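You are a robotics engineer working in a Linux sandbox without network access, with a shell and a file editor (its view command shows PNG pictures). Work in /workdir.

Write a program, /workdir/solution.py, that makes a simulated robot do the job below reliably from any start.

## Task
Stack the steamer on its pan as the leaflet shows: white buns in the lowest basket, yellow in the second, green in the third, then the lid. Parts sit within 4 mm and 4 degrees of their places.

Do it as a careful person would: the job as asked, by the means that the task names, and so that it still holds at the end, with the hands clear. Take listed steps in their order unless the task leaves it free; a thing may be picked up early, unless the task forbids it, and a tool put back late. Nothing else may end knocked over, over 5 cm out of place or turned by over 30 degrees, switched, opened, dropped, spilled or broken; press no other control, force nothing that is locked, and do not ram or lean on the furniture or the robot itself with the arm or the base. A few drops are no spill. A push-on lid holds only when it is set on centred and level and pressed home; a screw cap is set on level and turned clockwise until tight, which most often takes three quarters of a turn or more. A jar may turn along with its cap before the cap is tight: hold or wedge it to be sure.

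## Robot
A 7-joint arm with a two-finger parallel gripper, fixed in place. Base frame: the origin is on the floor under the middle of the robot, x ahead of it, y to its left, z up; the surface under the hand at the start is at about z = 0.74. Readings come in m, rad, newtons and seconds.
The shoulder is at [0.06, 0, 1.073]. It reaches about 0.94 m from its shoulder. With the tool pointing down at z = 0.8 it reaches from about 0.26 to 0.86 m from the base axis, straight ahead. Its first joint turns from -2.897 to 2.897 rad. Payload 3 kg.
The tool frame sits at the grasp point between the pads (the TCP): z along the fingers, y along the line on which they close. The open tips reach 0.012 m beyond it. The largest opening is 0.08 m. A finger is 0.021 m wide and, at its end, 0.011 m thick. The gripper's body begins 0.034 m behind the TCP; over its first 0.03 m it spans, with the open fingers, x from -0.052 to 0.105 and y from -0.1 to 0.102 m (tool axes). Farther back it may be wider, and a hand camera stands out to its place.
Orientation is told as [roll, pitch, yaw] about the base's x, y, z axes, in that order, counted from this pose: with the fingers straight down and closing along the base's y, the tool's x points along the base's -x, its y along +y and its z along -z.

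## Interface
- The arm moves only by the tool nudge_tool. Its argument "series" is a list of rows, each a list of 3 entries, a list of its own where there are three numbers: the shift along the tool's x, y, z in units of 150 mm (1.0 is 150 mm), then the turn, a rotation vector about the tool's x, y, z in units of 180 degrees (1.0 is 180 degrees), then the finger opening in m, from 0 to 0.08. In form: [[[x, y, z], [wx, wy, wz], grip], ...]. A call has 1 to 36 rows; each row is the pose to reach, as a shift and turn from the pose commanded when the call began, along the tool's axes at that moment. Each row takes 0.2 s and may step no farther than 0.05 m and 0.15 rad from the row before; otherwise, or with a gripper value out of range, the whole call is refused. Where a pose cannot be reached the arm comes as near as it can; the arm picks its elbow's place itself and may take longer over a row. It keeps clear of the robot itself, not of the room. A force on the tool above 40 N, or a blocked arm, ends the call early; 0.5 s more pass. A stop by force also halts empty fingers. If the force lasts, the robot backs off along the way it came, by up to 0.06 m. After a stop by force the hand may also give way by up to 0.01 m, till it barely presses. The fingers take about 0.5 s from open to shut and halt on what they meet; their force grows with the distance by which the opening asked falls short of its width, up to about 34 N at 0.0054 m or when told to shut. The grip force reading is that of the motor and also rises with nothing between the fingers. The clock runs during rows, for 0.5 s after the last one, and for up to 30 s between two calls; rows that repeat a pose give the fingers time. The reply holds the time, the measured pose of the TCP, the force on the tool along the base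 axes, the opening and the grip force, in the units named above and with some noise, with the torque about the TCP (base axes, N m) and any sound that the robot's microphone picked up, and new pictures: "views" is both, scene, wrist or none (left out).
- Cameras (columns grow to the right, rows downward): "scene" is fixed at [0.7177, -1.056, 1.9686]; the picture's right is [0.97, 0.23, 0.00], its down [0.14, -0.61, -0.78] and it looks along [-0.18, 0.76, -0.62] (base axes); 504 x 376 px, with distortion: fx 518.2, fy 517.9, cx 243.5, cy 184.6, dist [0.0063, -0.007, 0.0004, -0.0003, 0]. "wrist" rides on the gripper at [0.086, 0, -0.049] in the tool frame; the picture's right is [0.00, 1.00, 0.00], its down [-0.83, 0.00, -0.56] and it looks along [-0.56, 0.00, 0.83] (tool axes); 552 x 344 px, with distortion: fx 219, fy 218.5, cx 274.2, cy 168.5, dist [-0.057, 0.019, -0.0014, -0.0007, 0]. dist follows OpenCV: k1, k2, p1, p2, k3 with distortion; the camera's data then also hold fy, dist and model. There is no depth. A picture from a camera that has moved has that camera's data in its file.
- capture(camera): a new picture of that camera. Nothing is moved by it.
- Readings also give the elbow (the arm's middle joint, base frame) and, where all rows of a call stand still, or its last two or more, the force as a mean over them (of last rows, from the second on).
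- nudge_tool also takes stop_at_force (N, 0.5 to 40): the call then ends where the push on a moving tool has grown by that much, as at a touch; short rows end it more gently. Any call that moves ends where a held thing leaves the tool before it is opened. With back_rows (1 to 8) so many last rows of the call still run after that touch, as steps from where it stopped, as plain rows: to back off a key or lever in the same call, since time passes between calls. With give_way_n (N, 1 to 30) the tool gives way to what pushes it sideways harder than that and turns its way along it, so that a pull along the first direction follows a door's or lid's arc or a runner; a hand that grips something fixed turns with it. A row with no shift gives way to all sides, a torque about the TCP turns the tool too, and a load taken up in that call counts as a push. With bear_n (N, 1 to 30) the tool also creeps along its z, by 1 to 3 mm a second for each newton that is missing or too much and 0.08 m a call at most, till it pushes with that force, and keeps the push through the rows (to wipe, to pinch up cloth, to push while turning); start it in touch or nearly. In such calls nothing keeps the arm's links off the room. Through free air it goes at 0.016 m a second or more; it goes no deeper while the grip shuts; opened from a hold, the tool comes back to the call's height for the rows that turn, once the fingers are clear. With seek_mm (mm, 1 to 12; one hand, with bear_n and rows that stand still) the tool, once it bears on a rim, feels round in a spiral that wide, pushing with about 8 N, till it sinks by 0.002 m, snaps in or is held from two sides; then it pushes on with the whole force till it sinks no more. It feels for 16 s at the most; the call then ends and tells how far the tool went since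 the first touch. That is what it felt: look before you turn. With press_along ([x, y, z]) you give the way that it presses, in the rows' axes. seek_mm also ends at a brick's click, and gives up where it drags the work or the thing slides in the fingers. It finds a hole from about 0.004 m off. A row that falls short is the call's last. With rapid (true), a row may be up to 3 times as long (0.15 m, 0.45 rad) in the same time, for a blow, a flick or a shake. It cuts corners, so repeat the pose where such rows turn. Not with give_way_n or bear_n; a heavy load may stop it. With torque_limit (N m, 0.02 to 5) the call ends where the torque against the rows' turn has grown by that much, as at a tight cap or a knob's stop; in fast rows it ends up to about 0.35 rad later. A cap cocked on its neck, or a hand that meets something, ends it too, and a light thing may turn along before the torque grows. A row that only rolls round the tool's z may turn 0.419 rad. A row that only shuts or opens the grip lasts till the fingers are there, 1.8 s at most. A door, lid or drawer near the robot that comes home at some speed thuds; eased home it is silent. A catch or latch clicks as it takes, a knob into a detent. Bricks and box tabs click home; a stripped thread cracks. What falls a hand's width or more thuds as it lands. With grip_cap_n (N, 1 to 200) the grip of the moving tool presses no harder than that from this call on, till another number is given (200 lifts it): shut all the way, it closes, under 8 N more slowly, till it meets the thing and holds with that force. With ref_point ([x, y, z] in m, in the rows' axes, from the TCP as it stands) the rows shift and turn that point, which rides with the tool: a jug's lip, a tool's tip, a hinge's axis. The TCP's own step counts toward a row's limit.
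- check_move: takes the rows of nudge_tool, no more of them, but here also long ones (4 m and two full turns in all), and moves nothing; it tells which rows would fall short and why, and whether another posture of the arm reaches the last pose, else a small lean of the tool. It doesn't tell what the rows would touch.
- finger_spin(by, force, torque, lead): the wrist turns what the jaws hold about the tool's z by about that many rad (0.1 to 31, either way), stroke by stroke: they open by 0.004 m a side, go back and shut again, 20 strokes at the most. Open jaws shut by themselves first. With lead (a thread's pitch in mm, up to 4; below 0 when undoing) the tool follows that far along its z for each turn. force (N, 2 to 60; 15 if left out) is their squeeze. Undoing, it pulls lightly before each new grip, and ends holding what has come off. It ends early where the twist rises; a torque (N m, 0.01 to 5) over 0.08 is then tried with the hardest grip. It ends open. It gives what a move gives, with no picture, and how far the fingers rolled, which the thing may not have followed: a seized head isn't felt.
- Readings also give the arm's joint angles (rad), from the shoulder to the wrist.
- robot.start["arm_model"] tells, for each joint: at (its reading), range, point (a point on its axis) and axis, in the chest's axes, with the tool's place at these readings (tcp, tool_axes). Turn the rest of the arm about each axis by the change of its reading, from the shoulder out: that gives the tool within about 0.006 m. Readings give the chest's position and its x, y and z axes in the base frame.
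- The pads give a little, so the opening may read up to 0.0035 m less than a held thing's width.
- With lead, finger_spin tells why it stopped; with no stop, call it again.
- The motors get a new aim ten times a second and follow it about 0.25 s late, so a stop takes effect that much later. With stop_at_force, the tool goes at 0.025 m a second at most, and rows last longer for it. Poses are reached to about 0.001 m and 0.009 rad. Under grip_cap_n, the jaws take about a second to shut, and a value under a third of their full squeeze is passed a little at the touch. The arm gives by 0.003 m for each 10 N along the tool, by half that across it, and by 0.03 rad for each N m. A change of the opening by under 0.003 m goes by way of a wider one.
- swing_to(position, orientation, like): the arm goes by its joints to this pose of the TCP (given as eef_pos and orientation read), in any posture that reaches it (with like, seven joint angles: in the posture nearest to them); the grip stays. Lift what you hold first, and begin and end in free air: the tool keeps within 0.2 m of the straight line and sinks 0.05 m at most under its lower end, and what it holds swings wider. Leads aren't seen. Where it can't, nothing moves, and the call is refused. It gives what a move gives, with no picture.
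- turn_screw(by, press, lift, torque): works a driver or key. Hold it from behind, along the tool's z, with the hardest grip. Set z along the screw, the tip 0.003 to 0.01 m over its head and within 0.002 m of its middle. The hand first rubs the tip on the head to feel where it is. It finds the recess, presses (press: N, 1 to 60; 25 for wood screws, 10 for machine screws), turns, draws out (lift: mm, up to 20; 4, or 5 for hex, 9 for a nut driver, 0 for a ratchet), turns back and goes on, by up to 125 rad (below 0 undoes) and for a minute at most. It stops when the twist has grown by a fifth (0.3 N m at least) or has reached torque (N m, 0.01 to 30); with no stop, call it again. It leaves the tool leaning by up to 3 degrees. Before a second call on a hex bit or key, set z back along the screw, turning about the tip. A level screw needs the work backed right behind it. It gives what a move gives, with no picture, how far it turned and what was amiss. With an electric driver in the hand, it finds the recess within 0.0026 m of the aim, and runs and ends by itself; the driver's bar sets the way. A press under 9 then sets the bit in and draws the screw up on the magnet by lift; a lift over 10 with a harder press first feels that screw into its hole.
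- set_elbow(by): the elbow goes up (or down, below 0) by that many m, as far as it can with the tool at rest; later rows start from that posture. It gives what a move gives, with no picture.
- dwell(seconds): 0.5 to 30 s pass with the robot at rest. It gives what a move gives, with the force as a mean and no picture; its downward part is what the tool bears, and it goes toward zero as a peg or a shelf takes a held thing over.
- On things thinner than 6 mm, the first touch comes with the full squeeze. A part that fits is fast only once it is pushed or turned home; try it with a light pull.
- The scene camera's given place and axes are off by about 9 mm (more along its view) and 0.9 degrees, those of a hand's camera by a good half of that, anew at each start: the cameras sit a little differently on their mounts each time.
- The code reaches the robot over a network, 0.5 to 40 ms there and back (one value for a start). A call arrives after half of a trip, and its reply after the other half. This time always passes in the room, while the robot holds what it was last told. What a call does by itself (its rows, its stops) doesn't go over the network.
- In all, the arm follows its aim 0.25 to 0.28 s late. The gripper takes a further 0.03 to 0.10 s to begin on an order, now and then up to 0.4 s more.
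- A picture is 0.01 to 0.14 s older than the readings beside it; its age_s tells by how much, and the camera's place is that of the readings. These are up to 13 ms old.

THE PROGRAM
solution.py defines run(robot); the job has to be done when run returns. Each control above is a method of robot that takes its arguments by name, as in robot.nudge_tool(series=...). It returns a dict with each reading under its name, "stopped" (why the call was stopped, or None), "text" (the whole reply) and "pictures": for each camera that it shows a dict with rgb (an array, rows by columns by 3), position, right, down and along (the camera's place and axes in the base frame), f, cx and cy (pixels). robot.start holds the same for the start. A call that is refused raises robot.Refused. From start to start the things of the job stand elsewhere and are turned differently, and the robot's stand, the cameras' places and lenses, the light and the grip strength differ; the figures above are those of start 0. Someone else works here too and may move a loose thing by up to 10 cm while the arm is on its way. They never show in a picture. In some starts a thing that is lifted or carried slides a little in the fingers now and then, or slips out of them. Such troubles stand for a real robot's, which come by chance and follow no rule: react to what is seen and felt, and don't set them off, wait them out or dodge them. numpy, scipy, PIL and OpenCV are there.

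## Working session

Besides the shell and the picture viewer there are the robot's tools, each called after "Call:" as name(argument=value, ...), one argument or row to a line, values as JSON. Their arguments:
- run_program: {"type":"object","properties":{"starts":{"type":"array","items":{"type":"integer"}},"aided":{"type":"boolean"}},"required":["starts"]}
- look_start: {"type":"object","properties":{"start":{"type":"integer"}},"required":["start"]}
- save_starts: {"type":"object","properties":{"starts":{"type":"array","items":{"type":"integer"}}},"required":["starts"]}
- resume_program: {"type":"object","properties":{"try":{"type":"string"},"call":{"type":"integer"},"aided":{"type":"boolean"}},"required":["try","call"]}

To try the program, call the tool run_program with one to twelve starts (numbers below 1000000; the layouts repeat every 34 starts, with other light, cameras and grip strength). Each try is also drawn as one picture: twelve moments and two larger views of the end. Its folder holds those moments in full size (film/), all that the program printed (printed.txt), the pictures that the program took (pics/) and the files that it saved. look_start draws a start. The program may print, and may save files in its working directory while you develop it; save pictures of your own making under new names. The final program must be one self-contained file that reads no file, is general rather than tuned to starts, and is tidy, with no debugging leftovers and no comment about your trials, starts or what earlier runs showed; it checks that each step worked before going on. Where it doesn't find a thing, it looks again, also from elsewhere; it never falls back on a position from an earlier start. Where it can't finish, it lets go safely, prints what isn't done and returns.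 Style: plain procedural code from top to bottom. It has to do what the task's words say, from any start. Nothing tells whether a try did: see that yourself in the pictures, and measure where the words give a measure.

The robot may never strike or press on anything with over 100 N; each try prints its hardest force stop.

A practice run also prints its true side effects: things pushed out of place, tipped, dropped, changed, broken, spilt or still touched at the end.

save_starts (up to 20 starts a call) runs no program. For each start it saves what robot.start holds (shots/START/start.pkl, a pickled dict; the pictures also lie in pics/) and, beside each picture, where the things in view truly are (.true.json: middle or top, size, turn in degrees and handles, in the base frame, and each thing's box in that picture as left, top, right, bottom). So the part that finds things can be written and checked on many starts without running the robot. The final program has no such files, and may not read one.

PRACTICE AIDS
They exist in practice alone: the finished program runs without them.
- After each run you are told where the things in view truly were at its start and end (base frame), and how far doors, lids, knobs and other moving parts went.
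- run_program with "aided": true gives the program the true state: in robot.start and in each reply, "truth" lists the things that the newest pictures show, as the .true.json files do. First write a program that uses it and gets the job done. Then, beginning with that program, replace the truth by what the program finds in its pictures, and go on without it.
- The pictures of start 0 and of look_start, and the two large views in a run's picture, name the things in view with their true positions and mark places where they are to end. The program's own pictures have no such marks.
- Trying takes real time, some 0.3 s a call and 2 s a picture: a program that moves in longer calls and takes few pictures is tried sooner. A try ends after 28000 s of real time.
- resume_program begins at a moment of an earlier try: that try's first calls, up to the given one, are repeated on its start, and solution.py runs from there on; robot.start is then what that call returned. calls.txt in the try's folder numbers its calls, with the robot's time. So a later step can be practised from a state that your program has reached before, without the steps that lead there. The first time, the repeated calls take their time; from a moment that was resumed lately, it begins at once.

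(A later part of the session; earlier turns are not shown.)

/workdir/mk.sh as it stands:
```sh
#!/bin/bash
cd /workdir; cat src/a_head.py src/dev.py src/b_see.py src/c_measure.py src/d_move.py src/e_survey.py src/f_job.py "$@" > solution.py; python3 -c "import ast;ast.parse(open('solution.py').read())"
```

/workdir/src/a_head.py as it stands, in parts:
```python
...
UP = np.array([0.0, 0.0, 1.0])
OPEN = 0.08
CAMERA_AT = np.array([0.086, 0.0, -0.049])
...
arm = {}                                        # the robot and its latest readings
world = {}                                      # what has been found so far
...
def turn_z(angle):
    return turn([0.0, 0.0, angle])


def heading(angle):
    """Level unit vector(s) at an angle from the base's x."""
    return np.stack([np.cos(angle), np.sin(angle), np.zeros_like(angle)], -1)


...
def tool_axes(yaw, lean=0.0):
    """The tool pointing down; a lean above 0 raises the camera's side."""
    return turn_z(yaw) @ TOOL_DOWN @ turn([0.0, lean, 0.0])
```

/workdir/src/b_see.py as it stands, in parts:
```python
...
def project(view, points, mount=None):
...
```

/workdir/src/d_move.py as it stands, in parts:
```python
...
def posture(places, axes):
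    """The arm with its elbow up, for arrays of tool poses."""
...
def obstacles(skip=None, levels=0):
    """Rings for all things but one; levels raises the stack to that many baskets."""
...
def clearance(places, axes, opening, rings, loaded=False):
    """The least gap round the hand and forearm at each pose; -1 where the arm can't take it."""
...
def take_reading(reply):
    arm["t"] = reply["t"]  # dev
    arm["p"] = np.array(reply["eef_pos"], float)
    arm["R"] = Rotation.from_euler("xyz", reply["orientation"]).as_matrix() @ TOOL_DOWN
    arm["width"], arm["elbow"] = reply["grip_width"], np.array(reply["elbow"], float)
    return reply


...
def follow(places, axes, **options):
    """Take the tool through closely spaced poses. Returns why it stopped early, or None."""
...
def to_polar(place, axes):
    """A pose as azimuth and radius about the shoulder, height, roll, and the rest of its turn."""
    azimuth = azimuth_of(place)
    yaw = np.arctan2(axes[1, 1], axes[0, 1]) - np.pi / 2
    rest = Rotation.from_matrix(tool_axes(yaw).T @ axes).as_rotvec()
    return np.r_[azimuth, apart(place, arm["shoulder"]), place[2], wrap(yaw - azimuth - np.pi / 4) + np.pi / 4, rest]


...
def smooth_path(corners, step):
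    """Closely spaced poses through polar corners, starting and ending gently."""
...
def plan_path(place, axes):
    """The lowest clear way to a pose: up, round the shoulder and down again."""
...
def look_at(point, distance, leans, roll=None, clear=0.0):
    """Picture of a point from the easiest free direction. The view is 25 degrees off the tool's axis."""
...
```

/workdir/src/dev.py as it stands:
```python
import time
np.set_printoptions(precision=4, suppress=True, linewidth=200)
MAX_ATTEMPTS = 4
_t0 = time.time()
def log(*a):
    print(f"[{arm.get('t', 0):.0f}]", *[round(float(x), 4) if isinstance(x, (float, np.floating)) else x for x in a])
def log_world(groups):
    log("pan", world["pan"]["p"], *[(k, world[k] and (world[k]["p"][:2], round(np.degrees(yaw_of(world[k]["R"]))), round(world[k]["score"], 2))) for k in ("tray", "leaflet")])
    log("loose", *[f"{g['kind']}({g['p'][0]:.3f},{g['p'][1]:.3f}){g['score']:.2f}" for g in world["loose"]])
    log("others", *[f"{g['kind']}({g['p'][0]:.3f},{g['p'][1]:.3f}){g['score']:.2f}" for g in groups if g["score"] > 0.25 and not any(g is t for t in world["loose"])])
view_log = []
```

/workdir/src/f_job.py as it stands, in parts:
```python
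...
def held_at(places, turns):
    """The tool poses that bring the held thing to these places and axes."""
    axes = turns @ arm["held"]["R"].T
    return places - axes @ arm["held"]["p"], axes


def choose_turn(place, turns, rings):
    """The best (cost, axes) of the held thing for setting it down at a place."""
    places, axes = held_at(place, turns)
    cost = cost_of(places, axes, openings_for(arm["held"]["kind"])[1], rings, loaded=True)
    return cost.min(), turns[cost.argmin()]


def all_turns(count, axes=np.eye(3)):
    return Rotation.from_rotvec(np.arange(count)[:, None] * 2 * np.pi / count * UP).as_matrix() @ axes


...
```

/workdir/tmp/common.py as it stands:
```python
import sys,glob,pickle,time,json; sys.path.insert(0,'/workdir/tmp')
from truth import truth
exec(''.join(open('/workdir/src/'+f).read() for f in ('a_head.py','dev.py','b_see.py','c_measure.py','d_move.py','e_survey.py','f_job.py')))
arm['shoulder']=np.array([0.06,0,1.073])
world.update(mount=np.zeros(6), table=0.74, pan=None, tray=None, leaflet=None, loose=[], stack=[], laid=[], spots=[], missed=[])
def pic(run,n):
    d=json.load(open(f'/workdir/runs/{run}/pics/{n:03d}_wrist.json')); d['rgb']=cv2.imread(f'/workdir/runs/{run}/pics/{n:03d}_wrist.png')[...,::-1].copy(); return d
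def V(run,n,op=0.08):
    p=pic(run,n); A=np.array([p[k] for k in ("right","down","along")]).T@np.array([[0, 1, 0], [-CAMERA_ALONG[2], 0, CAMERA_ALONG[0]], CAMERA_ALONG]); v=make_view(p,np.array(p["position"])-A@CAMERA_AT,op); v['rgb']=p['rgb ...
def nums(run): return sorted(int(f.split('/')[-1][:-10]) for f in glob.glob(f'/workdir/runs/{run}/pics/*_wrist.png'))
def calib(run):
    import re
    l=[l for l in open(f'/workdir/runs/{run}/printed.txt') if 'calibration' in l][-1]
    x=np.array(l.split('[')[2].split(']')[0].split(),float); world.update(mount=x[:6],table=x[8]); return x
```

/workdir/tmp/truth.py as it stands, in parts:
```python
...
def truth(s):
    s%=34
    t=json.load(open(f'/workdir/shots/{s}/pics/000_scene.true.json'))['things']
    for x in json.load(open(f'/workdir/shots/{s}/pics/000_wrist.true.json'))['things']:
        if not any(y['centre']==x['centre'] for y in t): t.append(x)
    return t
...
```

View /workdir/tmp/a.png

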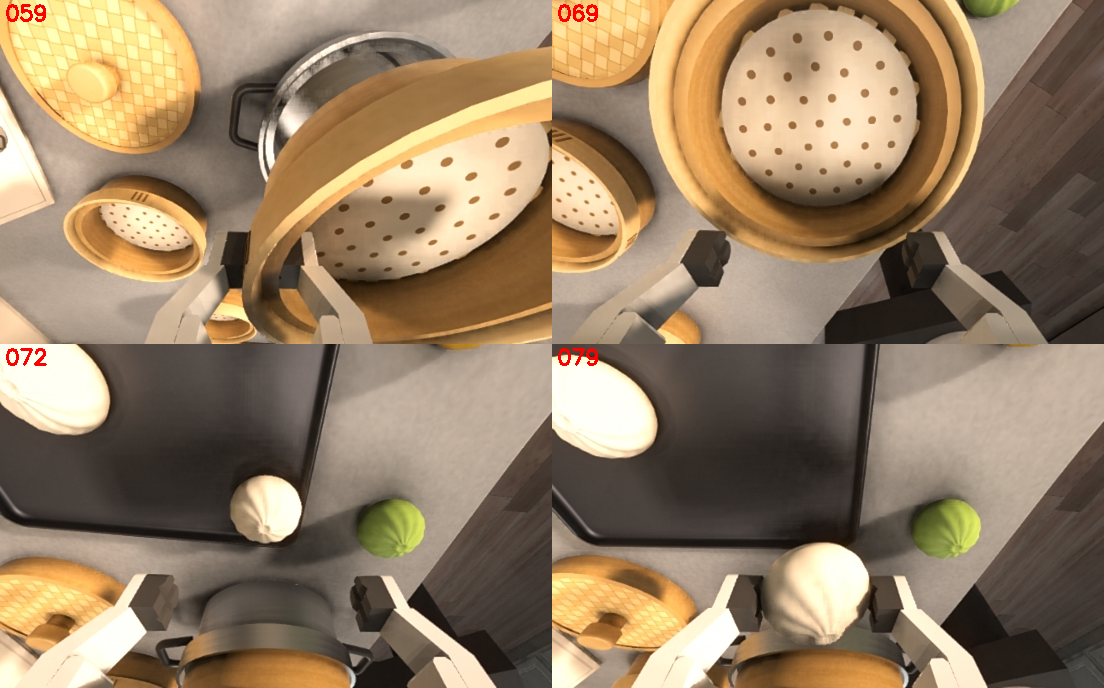

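```bash
cd /workdir; cat > tmp/t4.py <<'E'
exec(open('tmp/common.py').read())
run='011_start31'; calib(run)
ims=[]
for n,op in ((72,.08),(79,.0491)):
    v=V(run,n); R=v['tool']; p=v['given'][0]-R@CAMERA_AT
    ys=np.arange(0.0,0.08,0.0002); zs=np.arange(-0.05,0.02,0.0002)
    P=np.stack(np.broadcast_arrays(0.0105,ys[None]+op/2-0.02,zs[:,None]),-1)
    im=cv2.remap(v['rgb'],project(v,p+P@R.T).astype(np.float32),None,cv2.INTER_CUBIC)
    for y in np.arange(0,0.08,0.01): im[:,int(round(y/0.0002))]=(255,0,0) if abs(y-0.02)<1e-6 else (0,255,0)
    for z in np.arange(0,0.07,0.01): im[int(round(z/0.0002))]=(255,0,0) if abs(z-0.05)<1e-6 else (0,255,0)
    ims.append(im)
cv2.imwrite('tmp/a.png',cv2.resize(np.hstack(ims)[...,::-1],None,fx=1.5,fy=1.5))
E
python3 tmp/t4.py
```

```text
Traceback (most recent call last):
  File "/workdir/tmp/t4.py", line 10, in <module>
    for z in np.arange(0,0.07,0.01): im[int(round(z/0.0002))]=(255,0,0) if abs(z-0.05)<1e-6 else (0,255,0)
                                     ~~^^^^^^^^^^^^^^^^^^^^^^
IndexError: index 350 is out of bounds for axis 0 with size 350
```

View /workdir/tmp/a.png

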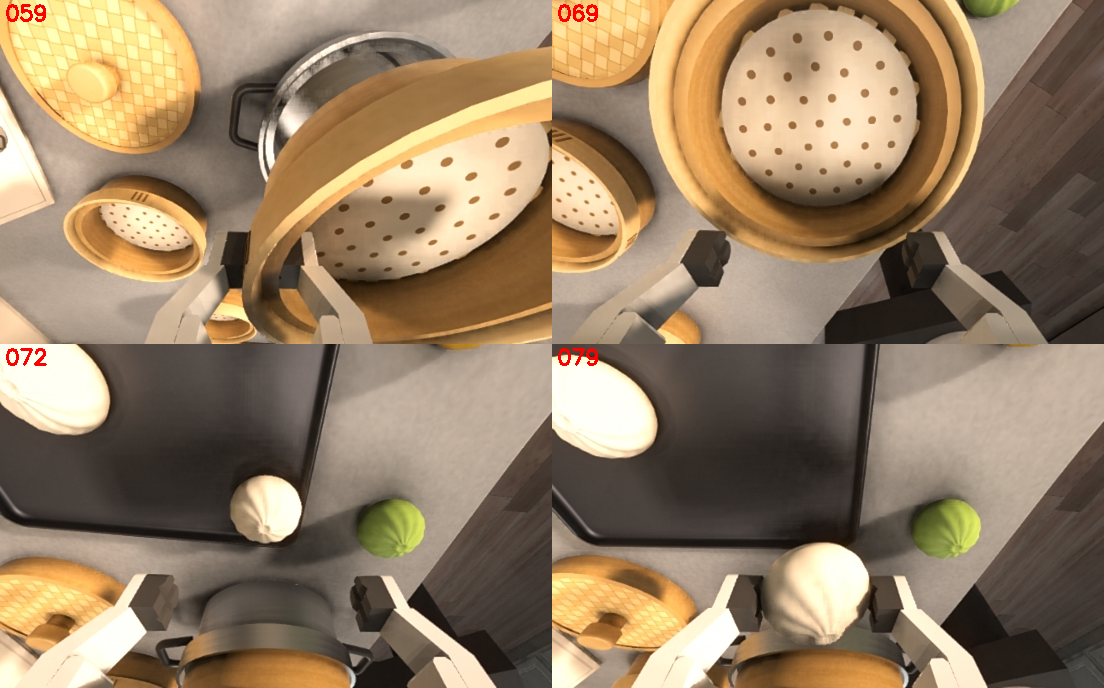

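```bash
cd /workdir; sed -i 's/np.arange(0,0.07,0.01)/np.arange(0,0.065,0.01)/; s/np.arange(0,0.08,0.01)/np.arange(0,0.075,0.01)/' tmp/t4.py; python3 tmp/t4.py
```

```text
(no output)
```

View /workdir/tmp/a.png

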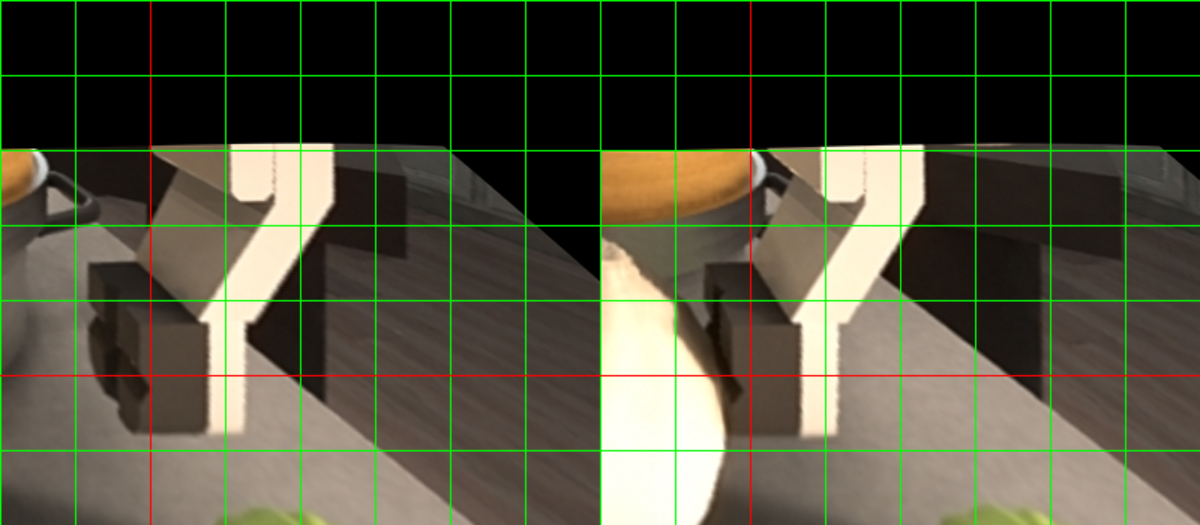

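```bash
cd /workdir; cat > tmp/t5.py <<'E'
exec(open('tmp/common.py').read())
def setup(s):
    T=truth(s); world.update(loose=[],stack=[],laid=[],spots=[],tray=None,leaflet=None)
    for t in T:
        p=np.array([*t['centre'][:2],t['foot_top_z'][0]]); n=t['name']; R=turn_z(np.radians(t['yaw']))
        if 'pan' in n:
            R=R@turn_z(np.pi/2); world['pan']={'kind':'pan','p':p,'R':R if R[:,0]@p>0 else R@turn_z(np.pi)}
        elif 'tray' in n: world['tray']={'p':p,'R':R}
        elif 'leaflet' in n:
            R=R@turn_z(np.pi/2); R=R if R[:,0]@p>0 else R@turn_z(np.pi); world['leaflet']={'p':p-0.096*R[:,0],'R':R}
        elif 'basket' in n: world['loose'].append({'kind':'basket','p':p,'R':R})
        elif 'lid' in n: world['loose'].append({'kind':'lid','p':p,'R':R})
        elif n.endswith(' bun'): world['loose'].append({'kind':n.split()[0],'p':p,'R':np.eye(3)})
if __name__=='__main__':
  setup(0); arm.update(held=None,width=.08,grip=.08)
  ns=nums('011_start0'); 
  for n in ns[8:14]:
    v=V('011_start0',n); R=v['tool']; p=v['given'][0]-R@CAMERA_AT; print(n,p,to_polar(p,R),posture(p[None],R[None])['roll'],posture(p[None],R[None])['span'])
  setup(31); R=tool_axes(np.radians(140)); arm.update(p=np.array([.677,-.019,.829]),R=R)
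  arm['held']={'kind':'white','p':np.array([.0062,.0002,.0135]),'R':R.T,'width':.049}
  print(choose_turn(np.array([.396,.199,.7404]),all_turns(36),obstacles(world['loose'][0]))[0])
E
python3 tmp/t5.py; sed -n 17,26p runs/011_start0/calls.txt
```

```text
20 [0.6814 0.1404 1.171 ] [ 0.2223  0.637   1.171  -0.0039 -0.0001  0.328  -0.    ] [-0.0037] [0.6991]
23 [0.1292 0.5278 0.9113] [ 1.4404  0.5324  0.9113 -0.0442  0.002   0.407   0.0004] [-0.0323] [0.5372]
26 [0.1893 0.5119 0.8246] [ 1.3233  0.528   0.8246 -0.7988 -0.0024  0.6441 -0.0008] [-0.4209] [0.5492]
29 [0.1235 0.4728 0.8598] [ 1.4374  0.477   0.8598 -0.0412 -0.0077 -0.0935  0.0004] [-0.0314] [0.3704]
31 [0.1045 0.4807 0.882 ] [1.4785 0.4828 0.882  1.4898 0.0049 0.0984 0.0002] [1.3182] [0.3971]
37 [0.4851 0.2454 1.1717] [0.5236 0.4909 1.1717 0.0014 0.0005 0.3265 0.0001] [0.001] [0.5735]
inf
17 37.0 s nudge_tool
18 37.0 s capture
19 40.0 s nudge_tool
20 40.9 s set_elbow
21 40.9 s capture
22 44.3 s nudge_tool
23 44.3 s capture
24 48.3 s nudge_tool
25 48.3 s capture
26 50.6 s nudge_tool
```

```bash
cd /workdir; cat > tmp/t6.py <<'E'
__name__='x'; exec(open('tmp/t5.py').read())
setup(31); R=tool_axes(np.radians(140)); arm.update(p=np.array([.677,-.019,.829]),R=R)
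arm['held']={'kind':'white','p':np.array([.0062,.0002,.0135]),'R':R.T,'width':.049}
pl,ax=held_at(np.array([.396,.199,.7404]),all_turns(36)); rings=obstacles(world['loose'][0])
print(pl[:2],clearance(pl,ax,.057,rings),clearance(pl+.03*UP,ax,.057,rings,True))
setup(0); arm.update(held=None,width=.08,grip=.08)
v=V('011_start0',31); R=v['tool']; arm.update(p=v['given'][0]-R@CAMERA_AT,R=R)
def travel(p,R):
    print('goal',to_polar(p,R),posture(p[None],R[None])['roll'])
    path=smooth_path([to_polar(arm['p'],arm['R']),to_polar(p,R)],.04); L=posture(*path)
    print(L['fits'],L['roll'],L['span'],clearance(*path,.08,obstacles())); print(plan_path(p,R) is None)
photo=lambda:0
look_at(np.array([.116,.466,.75]),0.16,(0.4,.3,0),2.6)
E
python3 tmp/t6.py
```

```text
[[0.3914 0.2031 0.7539]
 [0.3907 0.2023 0.7539]] [-1. -1. -1. -1. -1. -1. -1. -1. -1. -1. -1. -1. -1. -1. -1. -1. -1. -1. -1. -1. -1. -1. -1. -1. -1. -1. -1. -1. -1. -1. -1. -1. -1. -1. -1. -1.] [-1. -1. -1. -1. -1. -1. -1. -1. -1. -1. -1. -1. -1. -1. -1. -1. -1. -1. -1. -1. -1. -1. -1. -1. -1. -1. -1. -1. -1. -1. -1. -1. -1. -1. -1. -1.]
goal [1.4588 0.4127 0.8313 3.0791 0.     0.4    0.    ] [2.8103]
[ True  True  True  True  True  True  True  True False False False False False  True  True  True] [1.3366 1.3902 1.4575 1.5197 1.5761 1.626  1.6702 1.7195 1.8301 2.1064 2.3459 2.4507 2.5565 2.7175 2.8103 2.8103] [0.3953 0.3898 0.3817 0.373  0.364  0.3549 0.3461 0.3374 0.3259 0.3078 0.2937 0.2849 0.2776 0.2709 0.2679 0.2679] [ 0.0781  0.0758  0.0731  0.0706  0.0655  0.0604  0.0554  0.0507 -1.     -1.     -1.     -1.     -1.      0.0263  0.0254  0.0254]
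[0] path 1.162 (0.5, 0.55) -1.025
True
```

```bash
cd /workdir; cat > tmp/probe.py <<'E'

def run(robot):
    arm.update(robot=robot, grip=OPEN, held=None)
    take_reading(robot.start)
    arm["shoulder"] = np.array(robot.start["chest position"]) + robot.start["arm_model"]["point"][0]
    world.update(mount=np.zeros(6), table=0.74, pan=None, tray=None, leaflet=None, loose=[], stack=[], laid=[], spots=[], missed=[])
    az=np.radians(105); f=open('log.txt','w')
    def go(r,z,roll,lean=0.0):
        R=tool_axes(az+roll,lean); p=arm['shoulder']*[1,1,0]+r*heading(az)+z*UP
        s=follow(*smooth_path([to_polar(arm['p'],arm['R']),to_polar(p,R)],.035))
        rep=robot.dwell(seconds=0.5); take_reading(rep)
        e=(arm['elbow']-arm['shoulder'])@turn_z(az); m=(posture(p[None],R[None])['elbow'][0]-arm['shoulder'])@turn_z(az)
        print(r,z,roll,lean,'err',np.round((arm['p']-p)*1000,1),round(Rotation.from_matrix(arm['R']@R.T).magnitude(),3),'q',np.round(rep['joint angles'],2),'elb',e.round(2),m.round(2),s,file=f,flush=True)
    go(.5,1.0,0)
    for z in (.76,.92):
        for roll in (0,3.1,-1.5):
            go(.5,z+.07,roll)
            for r in (.42,.36,.32,.28): go(r,z,roll)
            go(.5,z+.07,roll)
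    for roll,lean in ((1.5,.2),(1.5,-.2),(3.1,.2),(0,-.3),(0,.3)):
        go(.5,.9,roll,lean); go(.38,.78,roll,lean); go(.33,.78,roll,lean)
    go(.5,.9,0)
E
./mk.sh tmp/probe.py
```

```text
(no output)
```

Call:
run_program(
  starts=[1],
)

```text
start 1: the program ran to its end; ended at 195 s after 112 calls; force stops 0; side effects: none; picture: runs/012_start1/film.png
truly, at the start (base frame, m): steamer pan middle [0.379, -0.245, 0.775], turned -95.0 degrees; steamer basket middle [0.425, -0.037, 0.766], turned -85.0 degrees; white bun middle [0.343, -0.398, 0.756], turned 121.0 degrees; white bun middle [0.582, -0.429, 0.76], turned -156.0 degrees; white bun middle [0.644, -0.632, 0.756], turned -87.0 degrees; steamer basket middle [0.481, 0.218, 0.766], turned -132.0 degrees; yellow bun middle [0.43, -0.465, 0.76], turned -73.0 degrees; yellow bun middle [0.326, -0.618, 0.756], turned -60.0 degrees; yellow bun middle [0.69, -0.529, 0.756], turned 85.0 degrees; steamer basket middle [0.618, -0.027, 0.766], turned 93.0 degrees; green bun middle [0.339, -0.526, 0.756], turned -105.0 degrees; green bun middle [0.45, -0.386, 0.76], turned -96.0 degrees; green bun middle [0.667, -0.372, 0.756], turned -123.0 degrees; woven lid middle [0.611, -0.243, 0.763], turned -89.0 degrees; leaflet middle [0.819, -0.238, 0.873], turned -89.0 degrees
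truly, at the end (base frame, m): steamer pan middle [0.379, -0.245, 0.775], turned -95.0 degrees; steamer basket middle [0.425, -0.037, 0.766], turned -85.0 degrees; white bun middle [0.343, -0.398, 0.756], turned 121.0 degrees; white bun middle [0.582, -0.429, 0.76], turned -156.0 degrees; white bun middle [0.644, -0.632, 0.756], turned -87.0 degrees; steamer basket middle [0.481, 0.218, 0.766], turned -132.0 degrees; yellow bun middle [0.43, -0.465, 0.76], turned -73.0 degrees; yellow bun middle [0.326, -0.618, 0.756], turned -60.0 degrees; yellow bun middle [0.69, -0.529, 0.756], turned 85.0 degrees; steamer basket middle [0.618, -0.027, 0.766], turned 93.0 degrees; green bun middle [0.339, -0.526, 0.756], turned -105.0 degrees; green bun middle [0.45, -0.386, 0.76], turned -96.0 degrees; green bun middle [0.667, -0.372, 0.756], turned -123.0 degrees; woven lid middle [0.611, -0.243, 0.763], turned -89.0 degrees; wooden roller middle [0.345, 0.515, 0.763], turned 0.0 degrees
[168] stopped stopped in row 1: the arm was blocked (arm near the robot's body); the commanded pose is now the measured one [-0.0371  0.3671  0.7802] [0.6, -0.4, -0.8]
[170] stopped stopped in row 1: the arm was blocked (arm near the robot's body); the commanded pose is now the measured one [-0.0371  0.3671  0.7802] [0.0, -0.7, -0.3]
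```

```bash
cd /workdir; cat runs/012_start1/log.txt | sed 's/  */ /g; s/None//'
```

```text
0.5 1.0 0 0.0 err [0. 0.7 0.8] 0.003 q [ 1.02 -0.07 0.81 2.32 0.07 0.87 -0.05] elb [0.07 0.02 0.32] [0.07 0. 0.32] 
0.5 0.8300000000000001 0 0.0 err [-0.2 -0.1 0.1] 0.003 q [ 1.16 0.39 0.62 2.38 -0.48 0.5 0.34] elb [ 0.17 -0.07 0.27] [0.17 0. 0.28] 
0.42 0.76 0 0.0 err [-0.1 0.9 -1.1] 0.006 q [ 1.31 0.44 0.37 2.56 -0.78 0.23 0.58] elb [ 0.19 -0.08 0.25] [0.19 0. 0.26] 
0.36 0.76 0 0.0 err [-0.8 -0.9 1.2] 0.002 q [ 1.35 0.35 0.29 2.73 -0.88 0.12 0.66] elb [ 0.17 -0.07 0.27] [0.18 0. 0.28] 
0.32 0.76 0 0.0 err [ 0.4 0.7 -0.2] 0.002 q [ 1.45 0.31 0.14 2.81 -1.05 0.05 0.79] elb [ 0.17 -0.05 0.28] [0.17 0. 0.28] 
0.28 0.76 0 0.0 err [ 0.1 -0.2 -1.5] 0.002 q [ 1.74 0.3 -0.21 2.86 -1.35 -0.06 1.06] elb [ 0.17 -0.03 0.28] [0.16 0. 0.29] 
0.5 0.8300000000000001 0 0.0 err [ 0.7 -1.5 0.6] 0.004 q [ 1.19 0.37 0.59 2.38 -0.46 0.48 0.32] elb [ 0.17 -0.07 0.27] [0.17 0. 0.28] 
0.5 0.8300000000000001 3.1 0.0 err [ 0.6 -0.3 0.5] 0.009 q [ 0.69 0.67 1.07 2.32 -0.98 0.72 -2.44] elb [ 0.16 -0.18 0.22] [0.17 0. 0.28] 
0.42 0.76 3.1 0.0 err [ 0.9 -0.3 -0.5] 0.005 q [ 0.74 0.68 0.87 2.49 -1.26 0.53 -2.22] elb [ 0.16 -0.18 0.21] [0.19 0. 0.26] 
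0.36 0.76 3.1 0.0 err [-0.4 0.3 -0.5] 0.005 q [ 0.68 0.58 0.86 2.65 -1.38 0.43 -2.12] elb [ 0.15 -0.17 0.23] [0.18 0. 0.28] 
0.32 0.76 3.1 0.0 err [-0.3 0.1 0.2] 0.004 q [ 0.65 0.51 0.84 2.75 -1.47 0.38 -2.04] elb [ 0.13 -0.16 0.25] [0.17 0. 0.28] 
0.28 0.76 3.1 0.0 err [ 0.9 -1.1 0.4] 0.004 q [ 0.61 0.45 0.82 2.84 -1.61 0.32 -1.94] elb [ 0.12 -0.16 0.26] [0.16 0. 0.29] 
0.5 0.8300000000000001 3.1 0.0 err [-1. 1.2 0.5] 0.004 q [ 0.71 0.65 1.05 2.32 -0.95 0.7 -2.46] elb [ 0.16 -0.17 0.23] [0.17 0. 0.28] 
0.5 0.8300000000000001 -1.5 0.0 err [ 0.3 -0.5 -0. ] 0.008 q [ 1.5 0.32 0.3 2.39 -0.22 0.45 1.65] elb [ 0.17 -0.03 0.27] [0.17 0. 0.28] 
0.42 0.76 -1.5 0.0 err [ 0.1 -0.2 -0.6] 0.002 q [ 1.6 0.4 0.16 2.6 -0.37 0.16 1.78] elb [ 0.19 -0.04 0.26] [0.19 0. 0.26] 
0.36 0.76 -1.5 0.0 err [-0. -0.3 1.6] 0.002 q [ 1.7 0.31 0.05 2.78 -0.34 0.05 1.75] elb [ 0.17 -0.02 0.28] [0.18 0. 0.28] 
0.32 0.76 -1.5 0.0 err [-0.2 1. -1.7] 0.002 q [ 1.78 0.29 -0.04 2.89 -0.36 -0.04 1.77] elb [ 0.17 -0.01 0.28] [0.17 0. 0.28] 
0.28 0.76 -1.5 0.0 err [-0.1 0.1 0.9] 0.002 q [ 1.9 0.25 -0.16 3.01 -0.34 -0.12 1.75] elb [ 0.16 -0. 0.28] [0.16 0. 0.29] 
0.5 0.8300000000000001 -1.5 0.0 err [-0.3 0.2 0.7] 0.009 q [ 1.62 0.31 0.2 2.39 -0.14 0.44 1.6 ] elb [ 0.17 -0.02 0.28] [0.17 0. 0.28] 
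0.5 0.99 0 0.0 err [-1.2 -2.2 -0.9] 0.008 q [ 1.43 -0.04 0.4 2.35 0.02 0.83 -0. ] elb [0.07 0.01 0.32] [0.07 0. 0.32] 
0.42 0.92 0 0.0 err [0.8 1.3 0.6] 0.004 q [ 1.43 -0.12 0.41 2.65 0.08 0.6 -0.06] elb [0.05 0.02 0.32] [ 0.05 -0. 0.32] 
0.36 0.92 0 0.0 err [ 0.9 0.1 -0.2] 0.006 q [ 1.41 -0.32 0.47 2.83 0.24 0.61 -0.18] elb [-0.01 0.04 0.32] [-0.01 -0. 0.33] 
0.32 0.92 0 0.0 err [-9.6 37.8 -0.3] 0.006 q [ 1.41 -0.32 0.47 2.83 0.25 0.62 -0.18] elb [-0.01 0.05 0.32] [-0.06 -0. 0.32] 
0.28 0.92 0 0.0 err [-19.9 76.4 -0.3] 0.006 q [ 1.41 -0.32 0.47 2.83 0.25 0.62 -0.18] elb [-0.01 0.05 0.32] [-0.11 0. 0.31] 
0.5 0.99 0 0.0 err [-0.8 0.5 -0.3] 0.006 q [ 1.31 -0.04 0.53 2.33 0.02 0.85 -0.02] elb [0.07 0. 0.32] [0.07 0. 0.32] 
0.5 0.99 3.1 0.0 err [ 0.4 -0.2 -0.7] 0.003 q [ 1.33 -0.04 0.5 2.34 0.03 0.84 -3.12] elb [0.07 0.01 0.32] [0.07 0. 0.32] 
0.42 0.92 3.1 0.0 err [0.6 0.2 0.6] 0.002 q [ 1.34 -0.13 0.5 2.65 0.11 0.61 -3.18] elb [0.05 0.02 0.32] [ 0.05 -0. 0.32] 
0.36 0.92 3.1 0.0 err [-0.2 0.1 -0.9] 0.005 q [ 2.02 -0.29 -0.21 2.84 -0.11 0.59 -3.02] elb [-0.01 -0.02 0.33] [-0.01 -0. 0.33] 
0.32 0.92 3.1 0.0 err [-0.2 0.1 -1.1] 0.005 q [ 2.11 -0.44 -0.34 2.95 -0.25 0.62 -2.93] elb [-0.06 -0.04 0.32] [-0.06 -0. 0.32] 
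0.28 0.92 3.1 0.0 err [-0.2 -0.5 0.8] 0.004 q [ 2.45 -0.75 -0.82 3.03 -0.75 0.83 -2.59] elb [-0.11 -0.15 0.27] [-0.11 0. 0.31] 
0.5 0.99 3.1 0.0 err [0.9 0. 0. ] 0.004 q [ 2.5 -0.05 -0.67 2.34 -0.04 0.84 -3.07] elb [ 0.07 -0.01 0.32] [0.07 0. 0.32] 
0.5 0.99 -1.5 0.0 err [-0.2 -0.6 -0.6] 0.006 q [ 2.11 -0.04 -0.28 2.34 -0.01 0.84 1.5 ] elb [ 0.07 -0. 0.31] [0.07 0. 0.32] 
0.42 0.92 -1.5 0.0 err [ 0.5 -0.5 0.5] 0.005 q [ 2.18 -0.12 -0.36 2.65 -0.08 0.61 1.56] elb [ 0.04 -0.01 0.32] [ 0.05 -0. 0.32] 
0.36 0.92 -1.5 0.0 err [-0.4 0.8 0. ] 0.005 q [ 2.16 -0.3 -0.36 2.83 -0.18 0.6 1.64] elb [-0.01 -0.03 0.33] [-0.01 -0. 0.33] 
0.32 0.92 -1.5 0.0 err [-0.2 -0.1 0.4] 0.005 q [ 2.13 -0.45 -0.36 2.95 -0.26 0.63 1.68] elb [-0.06 -0.05 0.32] [-0.06 -0. 0.32] 
0.28 0.92 -1.5 0.0 err [ 0.9 0.1 -0.3] 0.005 q [ 2.46 -0.76 -0.85 3.03 -0.77 0.84 2.01] elb [-0.11 -0.16 0.27] [-0.11 0. 0.31] 
0.5 0.99 -1.5 0.0 err [ 0.1 -0.6 -0.3] 0.004 q [ 2.43 -0.04 -0.59 2.34 -0.03 0.84 1.52] elb [ 0.07 -0.01 0.32] [0.07 0. 0.32] 
0.5 0.9 1.5 0.2 err [ 0.2 0.7 -0.2] 0.009 q [ 2.35 0.17 -0.48 2.38 -0.2 0.65 -1.28] elb [0.12 0.03 0.3 ] [0.13 0. 0.3 ] 
0.38 0.78 1.5 0.2 err [0.3 1.3 0. ] 0.008 q [ 2.15 0.28 -0.32 2.71 -0.56 0.22 -0.94] elb [0.16 0.03 0.28] [ 0.16 -0.01 0.28] 
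0.33 0.78 1.5 0.2 err [ 0.2 0.7 -0.3] 0.003 q [ 2.29 0.22 -0.49 2.84 -0.71 0.15 -0.81] elb [0.14 0.03 0.29] [ 0.14 -0.01 0.29] 
0.5 0.9 1.5 -0.2 err [-0.5 -1.5 1.2] 0.005 q [ 1.78 0.13 0.02 2.4 0.33 0.63 -1.8 ] elb [ 0.13 -0.01 0.3 ] [ 0.13 -0. 0.3 ] 
0.38 0.78 1.5 -0.2 err [ 0.5 0.7 -0.3] 0.007 q [ 1.7 0.27 0.18 2.7 0.77 0.22 -2.22] elb [ 0.16 -0.01 0.28] [0.16 0.01 0.28] 
0.33 0.78 1.5 -0.2 err [-0.2 -0.4 0.1] 0.003 q [ 1.61 0.21 0.31 2.82 0.97 0.16 -2.38] elb [ 0.14 -0.01 0.29] [0.14 0.01 0.29] 
0.5 0.9 3.1 0.2 err [ 0.9 0. -1.1] 0.005 q [ 1.66 0.1 0.16 2.54 -0.06 0.31 -3.05] elb [ 0.11 -0. 0.31] [ 0.11 -0. 0.31] 
0.38 0.78 3.1 0.2 err [1.3 0.1 0.2] 0.005 q [ 1.92 0.3 -0.12 2.84 -0.15 -0.2 -2.97] elb [0.17 0.01 0.28] [ 0.17 -0. 0.28] 
0.33 0.78 3.1 0.2 err [-11.7 48.4 0.2] 0.005 q [ 1.92 0.3 -0.12 2.84 -0.15 -0.2 -2.97] elb [0.17 0.01 0.28] [ 0.16 -0. 0.28] stopped in row 1: the arm was blocked (arm near the robot's body); the commanded pose is now the measured one
0.5 0.9 0 -0.3 err [ 32.3 -115.8 -119.8] 3.099 q [ 1.92 0.3 -0.12 2.84 -0.15 -0.2 -2.97] elb [0.17 0.01 0.28] [0.11 0. 0.31] stopped in row 1: the arm was blocked (arm near the robot's body); the commanded pose is now the measured one
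0.38 0.78 0 -0.3 err [-0.4 0. 0.5] 0.01 q [ 1.15 0.53 0.84 2.78 0.91 -0.52 -0.88] elb [ 0.2 -0.08 0.25] [ 0.19 -0. 0.27] 
0.33 0.78 0 -0.3 err [-7.5 24. -1.2] 0.007 q [ 1.1 0.54 0.86 2.87 0.79 -0.58 -0.78] elb [ 0.2 -0.09 0.24] [ 0.17 -0. 0.28] 
0.5 0.9 0 0.3 err [-0.1 1. 1.5] 0.002 q [ 2.4 0.31 -0.59 2.15 0.19 1.04 -0.14] elb [0.16 0.05 0.28] [0.16 0. 0.28] 
0.38 0.78 0 0.3 err [ 0.3 -0.6 -1.2] 0.002 q [ 2.39 0.35 -0.5 2.55 0.33 0.6 -0.24] elb [0.17 0.06 0.27] [0.17 0. 0.28] 
0.33 0.78 0 0.3 err [ 1.1 -0.9 0.2] 0.002 q [ 2.41 0.26 -0.51 2.72 0.29 0.52 -0.21] elb [0.15 0.05 0.29] [0.15 0. 0.29] 
0.5 0.9 0 0.0 err [0.3 0.2 0. ] 0.004 q [ 2.42 0.16 -0.57 2.39 0.15 0.62 -0.1 ] elb [0.13 0.03 0.3 ] [0.12 0. 0.3 ] 
```

```bash
cd /workdir; cat > tmp/probe.py <<'E'

def run(robot):
    arm.update(robot=robot, grip=OPEN, held=None)
    take_reading(robot.start)
    arm["shoulder"] = np.array(robot.start["chest position"]) + robot.start["arm_model"]["point"][0]
    world.update(mount=np.zeros(6), table=0.74, pan=None, tray=None, leaflet=None, loose=[], stack=[], laid=[], spots=[], missed=[])
    az=np.radians(70 if arm['p'][1]>0 else -35); f=open('log.txt','w')
    last={}
    nt=robot.nudge_tool
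    class W:
        Refused=robot.Refused
        def nudge_tool(self,**k):
            last['r']=nt(**k); return last['r']
    arm['robot']=W()
    def go(r,z,roll,lean=0.0,show=True):
        R=tool_axes(az+roll,lean); p=arm['shoulder']*[1,1,0]+r*heading(az)+z*UP
        s=follow(*smooth_path([to_polar(arm['p'],arm['R']),to_polar(p,R)],.035))
        rep=last['r']
        e=(arm['elbow']-arm['shoulder'])@turn_z(az); bad=np.linalg.norm(arm['p']-p)>0.004
        if show or bad: print(r,z,roll,lean,'err',np.round(np.linalg.norm(arm['p']-p)*1000,1),'q',np.round(rep['joint angles'],2),'elb',e[1].round(2),s,rep['text'][:400] if bad else '',file=f,flush=True)
    go(.5,1.0,0)
    for roll in (0,1.0,2.0,3.1,-1.0):
        go(.42,.99,roll,0,False)
        for r,z in ((.335,.99),(.335,.92),(.335,.83),(.30,.85),(.30,.93)): go(r,z,roll)
        go(.42,.99,roll,0,False)
    for roll,lean in ((3.1,.2),(0,-.3)):
        go(.5,.9,roll,lean); go(.38,.84,roll,lean); go(.35,.84,roll,lean)
    go(.5,.9,0)
E
./mk.sh tmp/probe.py
```

```text
(no output)
```

Call:
run_program(
  starts=[1,0],
)

```text
start 1: the program ran to its end; ended at 99 s after 46 calls; force stops 0; side effects: none; picture: runs/013_start1/film.png
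truly, at the start (base frame, m): steamer pan middle [0.379, -0.245, 0.775], turned -95.0 degrees; steamer basket middle [0.425, -0.037, 0.766], turned -85.0 degrees; white bun middle [0.343, -0.398, 0.756], turned 121.0 degrees; white bun middle [0.582, -0.429, 0.76], turned -156.0 degrees; white bun middle [0.644, -0.632, 0.756], turned -87.0 degrees; steamer basket middle [0.481, 0.218, 0.766], turned -132.0 degrees; yellow bun middle [0.43, -0.465, 0.76], turned -73.0 degrees; yellow bun middle [0.326, -0.618, 0.756], turned -60.0 degrees; yellow bun middle [0.69, -0.529, 0.756], turned 85.0 degrees; steamer basket middle [0.618, -0.027, 0.766], turned 93.0 degrees; green bun middle [0.339, -0.526, 0.756], turned -105.0 degrees; green bun middle [0.45, -0.386, 0.76], turned -96.0 degrees; green bun middle [0.667, -0.372, 0.756], turned -123.0 degrees; woven lid middle [0.611, -0.243, 0.763], turned -89.0 degrees; leaflet middle [0.819, -0.238, 0.873], turned -89.0 degrees
truly, at the end (base frame, m): steamer pan middle [0.379, -0.245, 0.775], turned -95.0 degrees; steamer basket middle [0.425, -0.037, 0.766], turned -85.0 degrees; white bun middle [0.343, -0.398, 0.756], turned 121.0 degrees; white bun middle [0.582, -0.429, 0.76], turned -156.0 degrees; white bun middle [0.644, -0.632, 0.756], turned -87.0 degrees; steamer basket middle [0.481, 0.218, 0.766], turned -132.0 degrees; yellow bun middle [0.43, -0.465, 0.76], turned -73.0 degrees; yellow bun middle [0.326, -0.618, 0.756], turned -60.0 degrees; yellow bun middle [0.69, -0.529, 0.756], turned 85.0 degrees; steamer basket middle [0.618, -0.027, 0.766], turned 93.0 degrees; green bun middle [0.339, -0.526, 0.756], turned -105.0 degrees; green bun middle [0.45, -0.386, 0.76], turned -96.0 degrees; green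 bun middle [0.667, -0.372, 0.756], turned -123.0 degrees; woven lid middle [0.611, -0.243, 0.763], turned -89.0 degrees; bun tray middle [0.5, -0.465, 0.746], turned -90.0 degrees; leaflet middle [0.819, -0.238, 0.873], turned -89.0 degrees

start 0: the program ran to its end; ended at 99 s after 46 calls; force stops 0; side effects: none; picture: runs/013_start0/film.png
truly, at the start (base frame, m): steamer pan middle [0.269, 0.346, 0.775], turned -43.0 degrees; steamer basket middle [0.116, 0.466, 0.766], turned -42.0 degrees; white bun middle [0.324, 0.183, 0.756], turned -174.0 degrees; white bun middle [0.506, 0.272, 0.76], turned 5.0 degrees; white bun middle [0.719, 0.27, 0.756], turned 92.0 degrees; steamer basket middle [0.036, 0.808, 0.766], turned 87.0 degrees; yellow bun middle [0.456, 0.223, 0.76], turned -28.0 degrees; yellow bun middle [0.595, 0.245, 0.76], turned 63.0 degrees; yellow bun middle [0.506, 0.371, 0.76], turned 72.0 degrees; steamer basket middle [0.235, 0.651, 0.766], turned 57.0 degrees; green bun middle [0.541, 0.075, 0.756], turned -87.0 degrees; green bun middle [0.574, 0.435, 0.756], turned 57.0 degrees; green bun middle [0.656, 0.359, 0.756], turned -66.0 degrees; woven lid middle [0.447, 0.506, 0.763], turned -44.0 degrees; bun tray middle [0.506, 0.272, 0.746], turned -45.0 degrees; leaflet middle [0.627, 0.602, 0.873], turned -45.0 degrees
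truly, at the end (base frame, m): steamer pan middle [0.269, 0.346, 0.775], turned -43.0 degrees; steamer basket middle [0.116, 0.466, 0.766], turned -42.0 degrees; white bun middle [0.324, 0.183, 0.756], turned -174.0 degrees; white bun middle [0.506, 0.272, 0.76], turned 5.0 degrees; white bun middle [0.719, 0.27, 0.756], turned 92.0 degrees; steamer basket middle [0.036, 0.808, 0.766], turned 87.0 degrees; yellow bun middle [0.456, 0.223, 0.76], turned -28.0 degrees; yellow bun middle [0.595, 0.245, 0.76], turned 63.0 degrees; yellow bun middle [0.506, 0.371, 0.76], turned 72.0 degrees; steamer basket middle [0.235, 0.651, 0.766], turned 57.0 degrees; green bun middle [0.541, 0.075, 0.756], turned -87.0 degrees; green bun middle [0.574, 0.435, 0.756], turned 57.0 degrees; green bun middle [0.656, 0.359, 0.756], turned -66.0 degrees; woven lid middle [0.447, 0.506, 0.763], turned -44.0 degrees; bun tray middle [0.506, 0.272, 0.746], turned -45.0 degrees; leaflet middle [0.627, 0.602, 0.873], turned -45.0 degrees
```

```bash
cd /workdir; cat runs/013_start[01]/log.txt | sed 's/  */ /g; s/None//' | cut -c1-330
```

```text
0.5 1.0 0 0.0 err 1.2 q [ 1. -0.05 0.22 2.33 0.01 0.87 -0.01] elb 0.0  
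0.335 0.99 0 0.0 err 2.0 q [ 1.07 -0.56 0.16 2.83 0.12 0.88 -0.08] elb 0.03  
0.335 0.92 0 0.0 err 0.9 q [ 1.06 -0.38 0.18 2.92 0.12 0.6 -0.09] elb 0.02  
0.335 0.83 0 0.0 err 1.9 q [ 1. -0.02 0.23 2.93 0.02 0.24 -0.01] elb -0.0  
0.3 0.85 0 0.0 err 1.3 q [ 1.04 -0.2 0.22 3.03 0.14 0.31 -0.09] elb 0.02  
0.3 0.93 0 0.0 err 3.2 q [ 1.03 -0.55 0.25 3. 0.2 0.69 -0.13] elb 0.04  
0.335 0.99 1.0 0.0 err 1.8 q [ 1.09 -0.57 0.14 2.85 0.1 0.86 -1.07] elb 0.03  
0.335 0.92 1.0 0.0 err 2.4 q [ 1.09 -0.39 0.16 2.92 0.11 0.61 -1.08] elb 0.02  
0.335 0.83 1.0 0.0 err 1.9 q [ 1.04 -0.01 0.19 2.92 0.02 0.24 -1.02] elb -0.0  
0.3 0.85 1.0 0.0 err 1.4 q [ 1.07 -0.2 0.19 3.03 0.12 0.31 -1.07] elb 0.01  
0.3 0.93 1.0 0.0 err 1.9 q [ 0.99 -0.56 0.29 3.01 0.24 0.69 -1.18] elb 0.05  
0.335 0.99 2.0 0.0 err 1.9 q [ 1.06 -0.57 0.17 2.84 0.12 0.87 -2.1 ] elb 0.03  
0.335 0.92 2.0 0.0 err 2.1 q [ 1.06 -0.37 0.2 2.91 0.12 0.6 -2.07] elb 0.02  
0.335 0.83 2.0 0.0 err 2.4 q [ 1. -0.02 0.22 2.92 0.03 0.24 -2.02] elb 0.0  
0.3 0.85 2.0 0.0 err 3.4 q [ 1.05 -0.18 0.22 3.03 0.13 0.29 -2.09] elb 0.02  
0.3 0.93 2.0 0.0 err 1.8 q [ 0.96 -0.56 0.32 3. 0.27 0.7 -2.19] elb 0.05  
0.42 0.99 2.0 0 err 5.6 q [ 0.87 -0.3 0.35 2.59 0.13 0.84 -2.11] elb 0.03  t: 41.4
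eef_pos: [0.2068, 0.3917, 0.9936]
orientation: [0.004, -0.002, -3.065]
contact_force: [-0.3, -0.3, -0.1]
wrist_torque: [-0.01, -0.02, -0.01]
grip_width: 0.0799
grip_force: 0.0
joint angles: [0.867, -0.297, 0.347, 2.59, 0.134, 0.84, -2.107]
elbow: [0.0276, 0.001, 1.3959]
joints allow a turn about the tool's z of: [4.538, -1.571]
chest position: [-0.0, -0.0001, 1.0731]
chest axes: [[1.0, 0.0
0.42 0.99 3.1 0 err 5.5 q [ 1.02 -0.27 0.21 2.6 0.08 0.8 -3.14] elb 0.02  t: 44.3
eef_pos: [0.1996, 0.3967, 0.9869]
orientation: [-0.002, 0.007, -1.965]
contact_force: [-0.9, -0.3, -0.3]
wrist_torque: [-0.03, 0.01, 0.01]
grip_width: 0.0799
grip_force: 0.0
joint angles: [1.025, -0.271, 0.209, 2.599, 0.079, 0.801, -3.145]
elbow: [0.0399, 0.0009, 1.3988]
joints allow a turn about the tool's z of: [5.585, -0.524]
chest position: [-0.0, -0.0001, 1.0731]
chest axes: [[1.0, 0.
0.335 0.99 3.1 0.0 err 1.7 q [ 1.06 -0.57 0.17 2.84 0.12 0.87 -3.2 ] elb 0.03  
0.335 0.92 3.1 0.0 err 1.4 q [ 1.07 -0.38 0.18 2.91 0.13 0.61 -3.18] elb 0.02  
0.335 0.83 3.1 0.0 err 1.5 q [ 1.01 -0.01 0.21 2.92 -0. 0.24 -3.1 ] elb -0.0  
0.3 0.85 3.1 0.0 err 1.2 q [ 0.92 -0.21 0.39 3.03 0.27 0.32 -3.29] elb 0.03  
0.3 0.93 3.1 0.0 err 1.0 q [ 0.92 -0.57 0.39 3. 0.32 0.7 -3.33] elb 0.06  
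0.335 0.99 -1.0 0.0 err 0.9 q [ 0.36 -0.83 0.9 2.79 0.72 1.08 0.44] elb 0.19  
0.335 0.92 -1.0 0.0 err 1.2 q [ 0.31 -0.65 1.07 2.86 0.81 0.82 0.43] elb 0.17  
0.335 0.83 -1.0 0.0 err 1.1 q [-0.22 -0.23 1.64 2.88 0.76 0.34 0.47] elb 0.08  
0.3 0.85 -1.0 0.0 err 2.3 q [ 0.23 -0.4 1.25 2.96 0.92 0.48 0.37] elb 0.12  
0.3 0.93 -1.0 0.0 err 2.9 q [ 0.46 -0.78 0.95 2.96 0.82 0.91 0.43] elb 0.18  
0.5 0.9 3.1 0.2 err 2.4 q [ 0.08 0.24 1.08 2.5 -0.55 0.39 -2.7 ] elb -0.07  
0.38 0.84 3.1 0.2 err 2.8 q [ 0.18 0.1 0.83 2.84 -0.86 0.05 -2.47] elb -0.04  
0.35 0.84 3.1 0.2 err 1.7 q [ 0.29 -0.02 0.87 2.99 -0.28 -0.04 -2.88] elb 0.0  
0.5 0.9 0 -0.3 err 1.8 q [ 0.65 0.12 0.53 2.58 -0.26 0.16 0.19] elb -0.02  
0.38 0.84 0 -0.3 err 3.0 q [ 1.4 0.12 -0.46 2.77 -1.41 -0.13 1.16] elb -0.02  
0.35 0.84 0 -0.3 err 2.3 q [ 1.13 0.11 -0.16 2.69 -2.08 -0.1 1.85] elb -0.02  
0.5 0.9 0 0.0 err 2.0 q [-0.03 0.42 1.22 2.37 -0.63 0.72 0.44] elb -0.12  
0.5 1.0 0 0.0 err 1.3 q [-0.2 -0.06 -0.41 2.33 -0.04 0.87 0.03] elb -0.01  
0.335 0.99 0 0.0 err 1.9 q [-0.3 -0.59 -0.33 2.84 -0.23 0.88 0.18] elb -0.06  
0.335 0.92 0 0.0 err 2.1 q [-0.3 -0.4 -0.37 2.91 -0.25 0.62 0.17] elb -0.04  
0.335 0.83 0 0.0 err 1.2 q [-0.19 -0.02 -0.43 2.92 -0.05 0.24 0.04] elb -0.0  
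0.3 0.85 0 0.0 err 1.6 q [-0.29 -0.2 -0.4 3.03 -0.26 0.31 0.18] elb -0.03  
0.3 0.93 0 0.0 err 1.7 q [-0.32 -0.56 -0.38 3. -0.31 0.7 0.21] elb -0.06  
0.335 0.99 1.0 0.0 err 0.9 q [-0.18 -0.62 -0.47 2.84 -0.34 0.89 -0.74] elb -0.08  
0.335 0.92 1.0 0.0 err 0.8 q [-0.16 -0.42 -0.53 2.9 -0.35 0.64 -0.75] elb -0.07  
0.335 0.83 1.0 0.0 err 1.2 q [ 0. -0.03 -0.64 2.92 -0.08 0.25 -0.95] elb -0.01  
0.3 0.85 1.0 0.0 err 0.7 q [-0.15 -0.22 -0.59 3.02 -0.39 0.32 -0.74] elb -0.04  
0.3 0.93 1.0 0.0 err 1.0 q [-0.2 -0.59 -0.53 3. -0.44 0.72 -0.7 ] elb -0.09  
0.335 0.99 2.0 0.0 err 1.3 q [-0.03 -0.66 -0.62 2.82 -0.46 0.94 -1.65] elb -0.12  
0.335 0.92 2.0 0.0 err 1.6 q [-0. -0.47 -0.71 2.89 -0.49 0.67 -1.66] elb -0.09  
0.335 0.83 2.0 0.0 err 1.8 q [ 0.3 -0.02 -0.92 2.92 -0.06 0.24 -1.95] elb -0.01  
0.3 0.85 2.0 0.0 err 1.1 q [ 0.02 -0.26 -0.81 3.01 -0.56 0.35 -1.63] elb -0.06  
0.3 0.93 2.0 0.0 err 1.4 q [-0.06 -0.65 -0.69 2.98 -0.58 0.78 -1.6 ] elb -0.12  
0.335 0.99 3.1 0.0 err 1.1 q [ 0.15 -0.76 -0.8 2.8 -0.62 1.01 -2.62] elb -0.16  
0.335 0.92 3.1 0.0 err 0.8 q [ 0.2 -0.56 -0.95 2.87 -0.68 0.74 -2.62] elb -0.14  
0.335 0.83 3.1 0.0 err 1.9 q [ 0.67 -0.09 -1.39 2.91 -0.36 0.26 -2.86] elb -0.04  
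0.3 0.85 3.1 0.0 err 0.7 q [ 0.23 -0.32 -1.08 2.99 -0.78 0.41 -2.58] elb -0.09  
0.3 0.93 3.1 0.0 err 1.3 q [ 0.08 -0.72 -0.86 2.97 -0.73 0.84 -2.59] elb -0.15  
0.335 0.99 -1.0 0.0 err 0.2 q [-0.34 -0.58 -0.3 2.84 -0.21 0.88 1.16] elb -0.05  
0.335 0.92 -1.0 0.0 err 1.0 q [-0.33 -0.39 -0.33 2.91 -0.21 0.62 1.15] elb -0.04  
0.335 0.83 -1.0 0.0 err 1.3 q [-0.25 -0.02 -0.37 2.92 -0.06 0.24 1.04] elb -0.0  
0.3 0.85 -1.0 0.0 err 1.3 q [-0.27 -0.21 -0.44 3.03 -0.29 0.32 1.19] elb -0.03  
0.3 0.93 -1.0 0.0 err 1.3 q [-0.3 -0.57 -0.4 3. -0.33 0.7 1.23] elb -0.06  
0.5 0.9 3.1 0.2 err 1.2 q [-0.12 0.11 -0.47 2.53 0.13 0.32 -3.19] elb 0.02  
0.38 0.84 3.1 0.2 err 1.4 q [-0.16 0.05 -0.39 2.9 0.19 -0.01 -3.23] elb 0.01  
0.35 0.84 3.1 0.2 err 0.7 q [-0.22 -0.01 -0.51 2.97 -0.41 -0.02 -2.8 ] elb -0.01  
0.5 0.9 0 -0.3 err 1.3 q [-0.03 0.11 -0.53 2.58 0.26 0.17 -0.2 ] elb 0.02  
0.38 0.84 0 -0.3 err 1.5 q [-0.7 0.12 0.36 2.76 1.42 -0.13 -1.17] elb 0.02  
0.35 0.84 0 -0.3 err 0.6 q [-0.49 0.1 0.15 2.7 2.06 -0.1 -1.81] elb 0.03  
0.5 0.9 0 0.0 err 1.3 q [ 0.72 0.57 -1.32 2.34 0.79 0.82 -0.55] elb 0.16  
```

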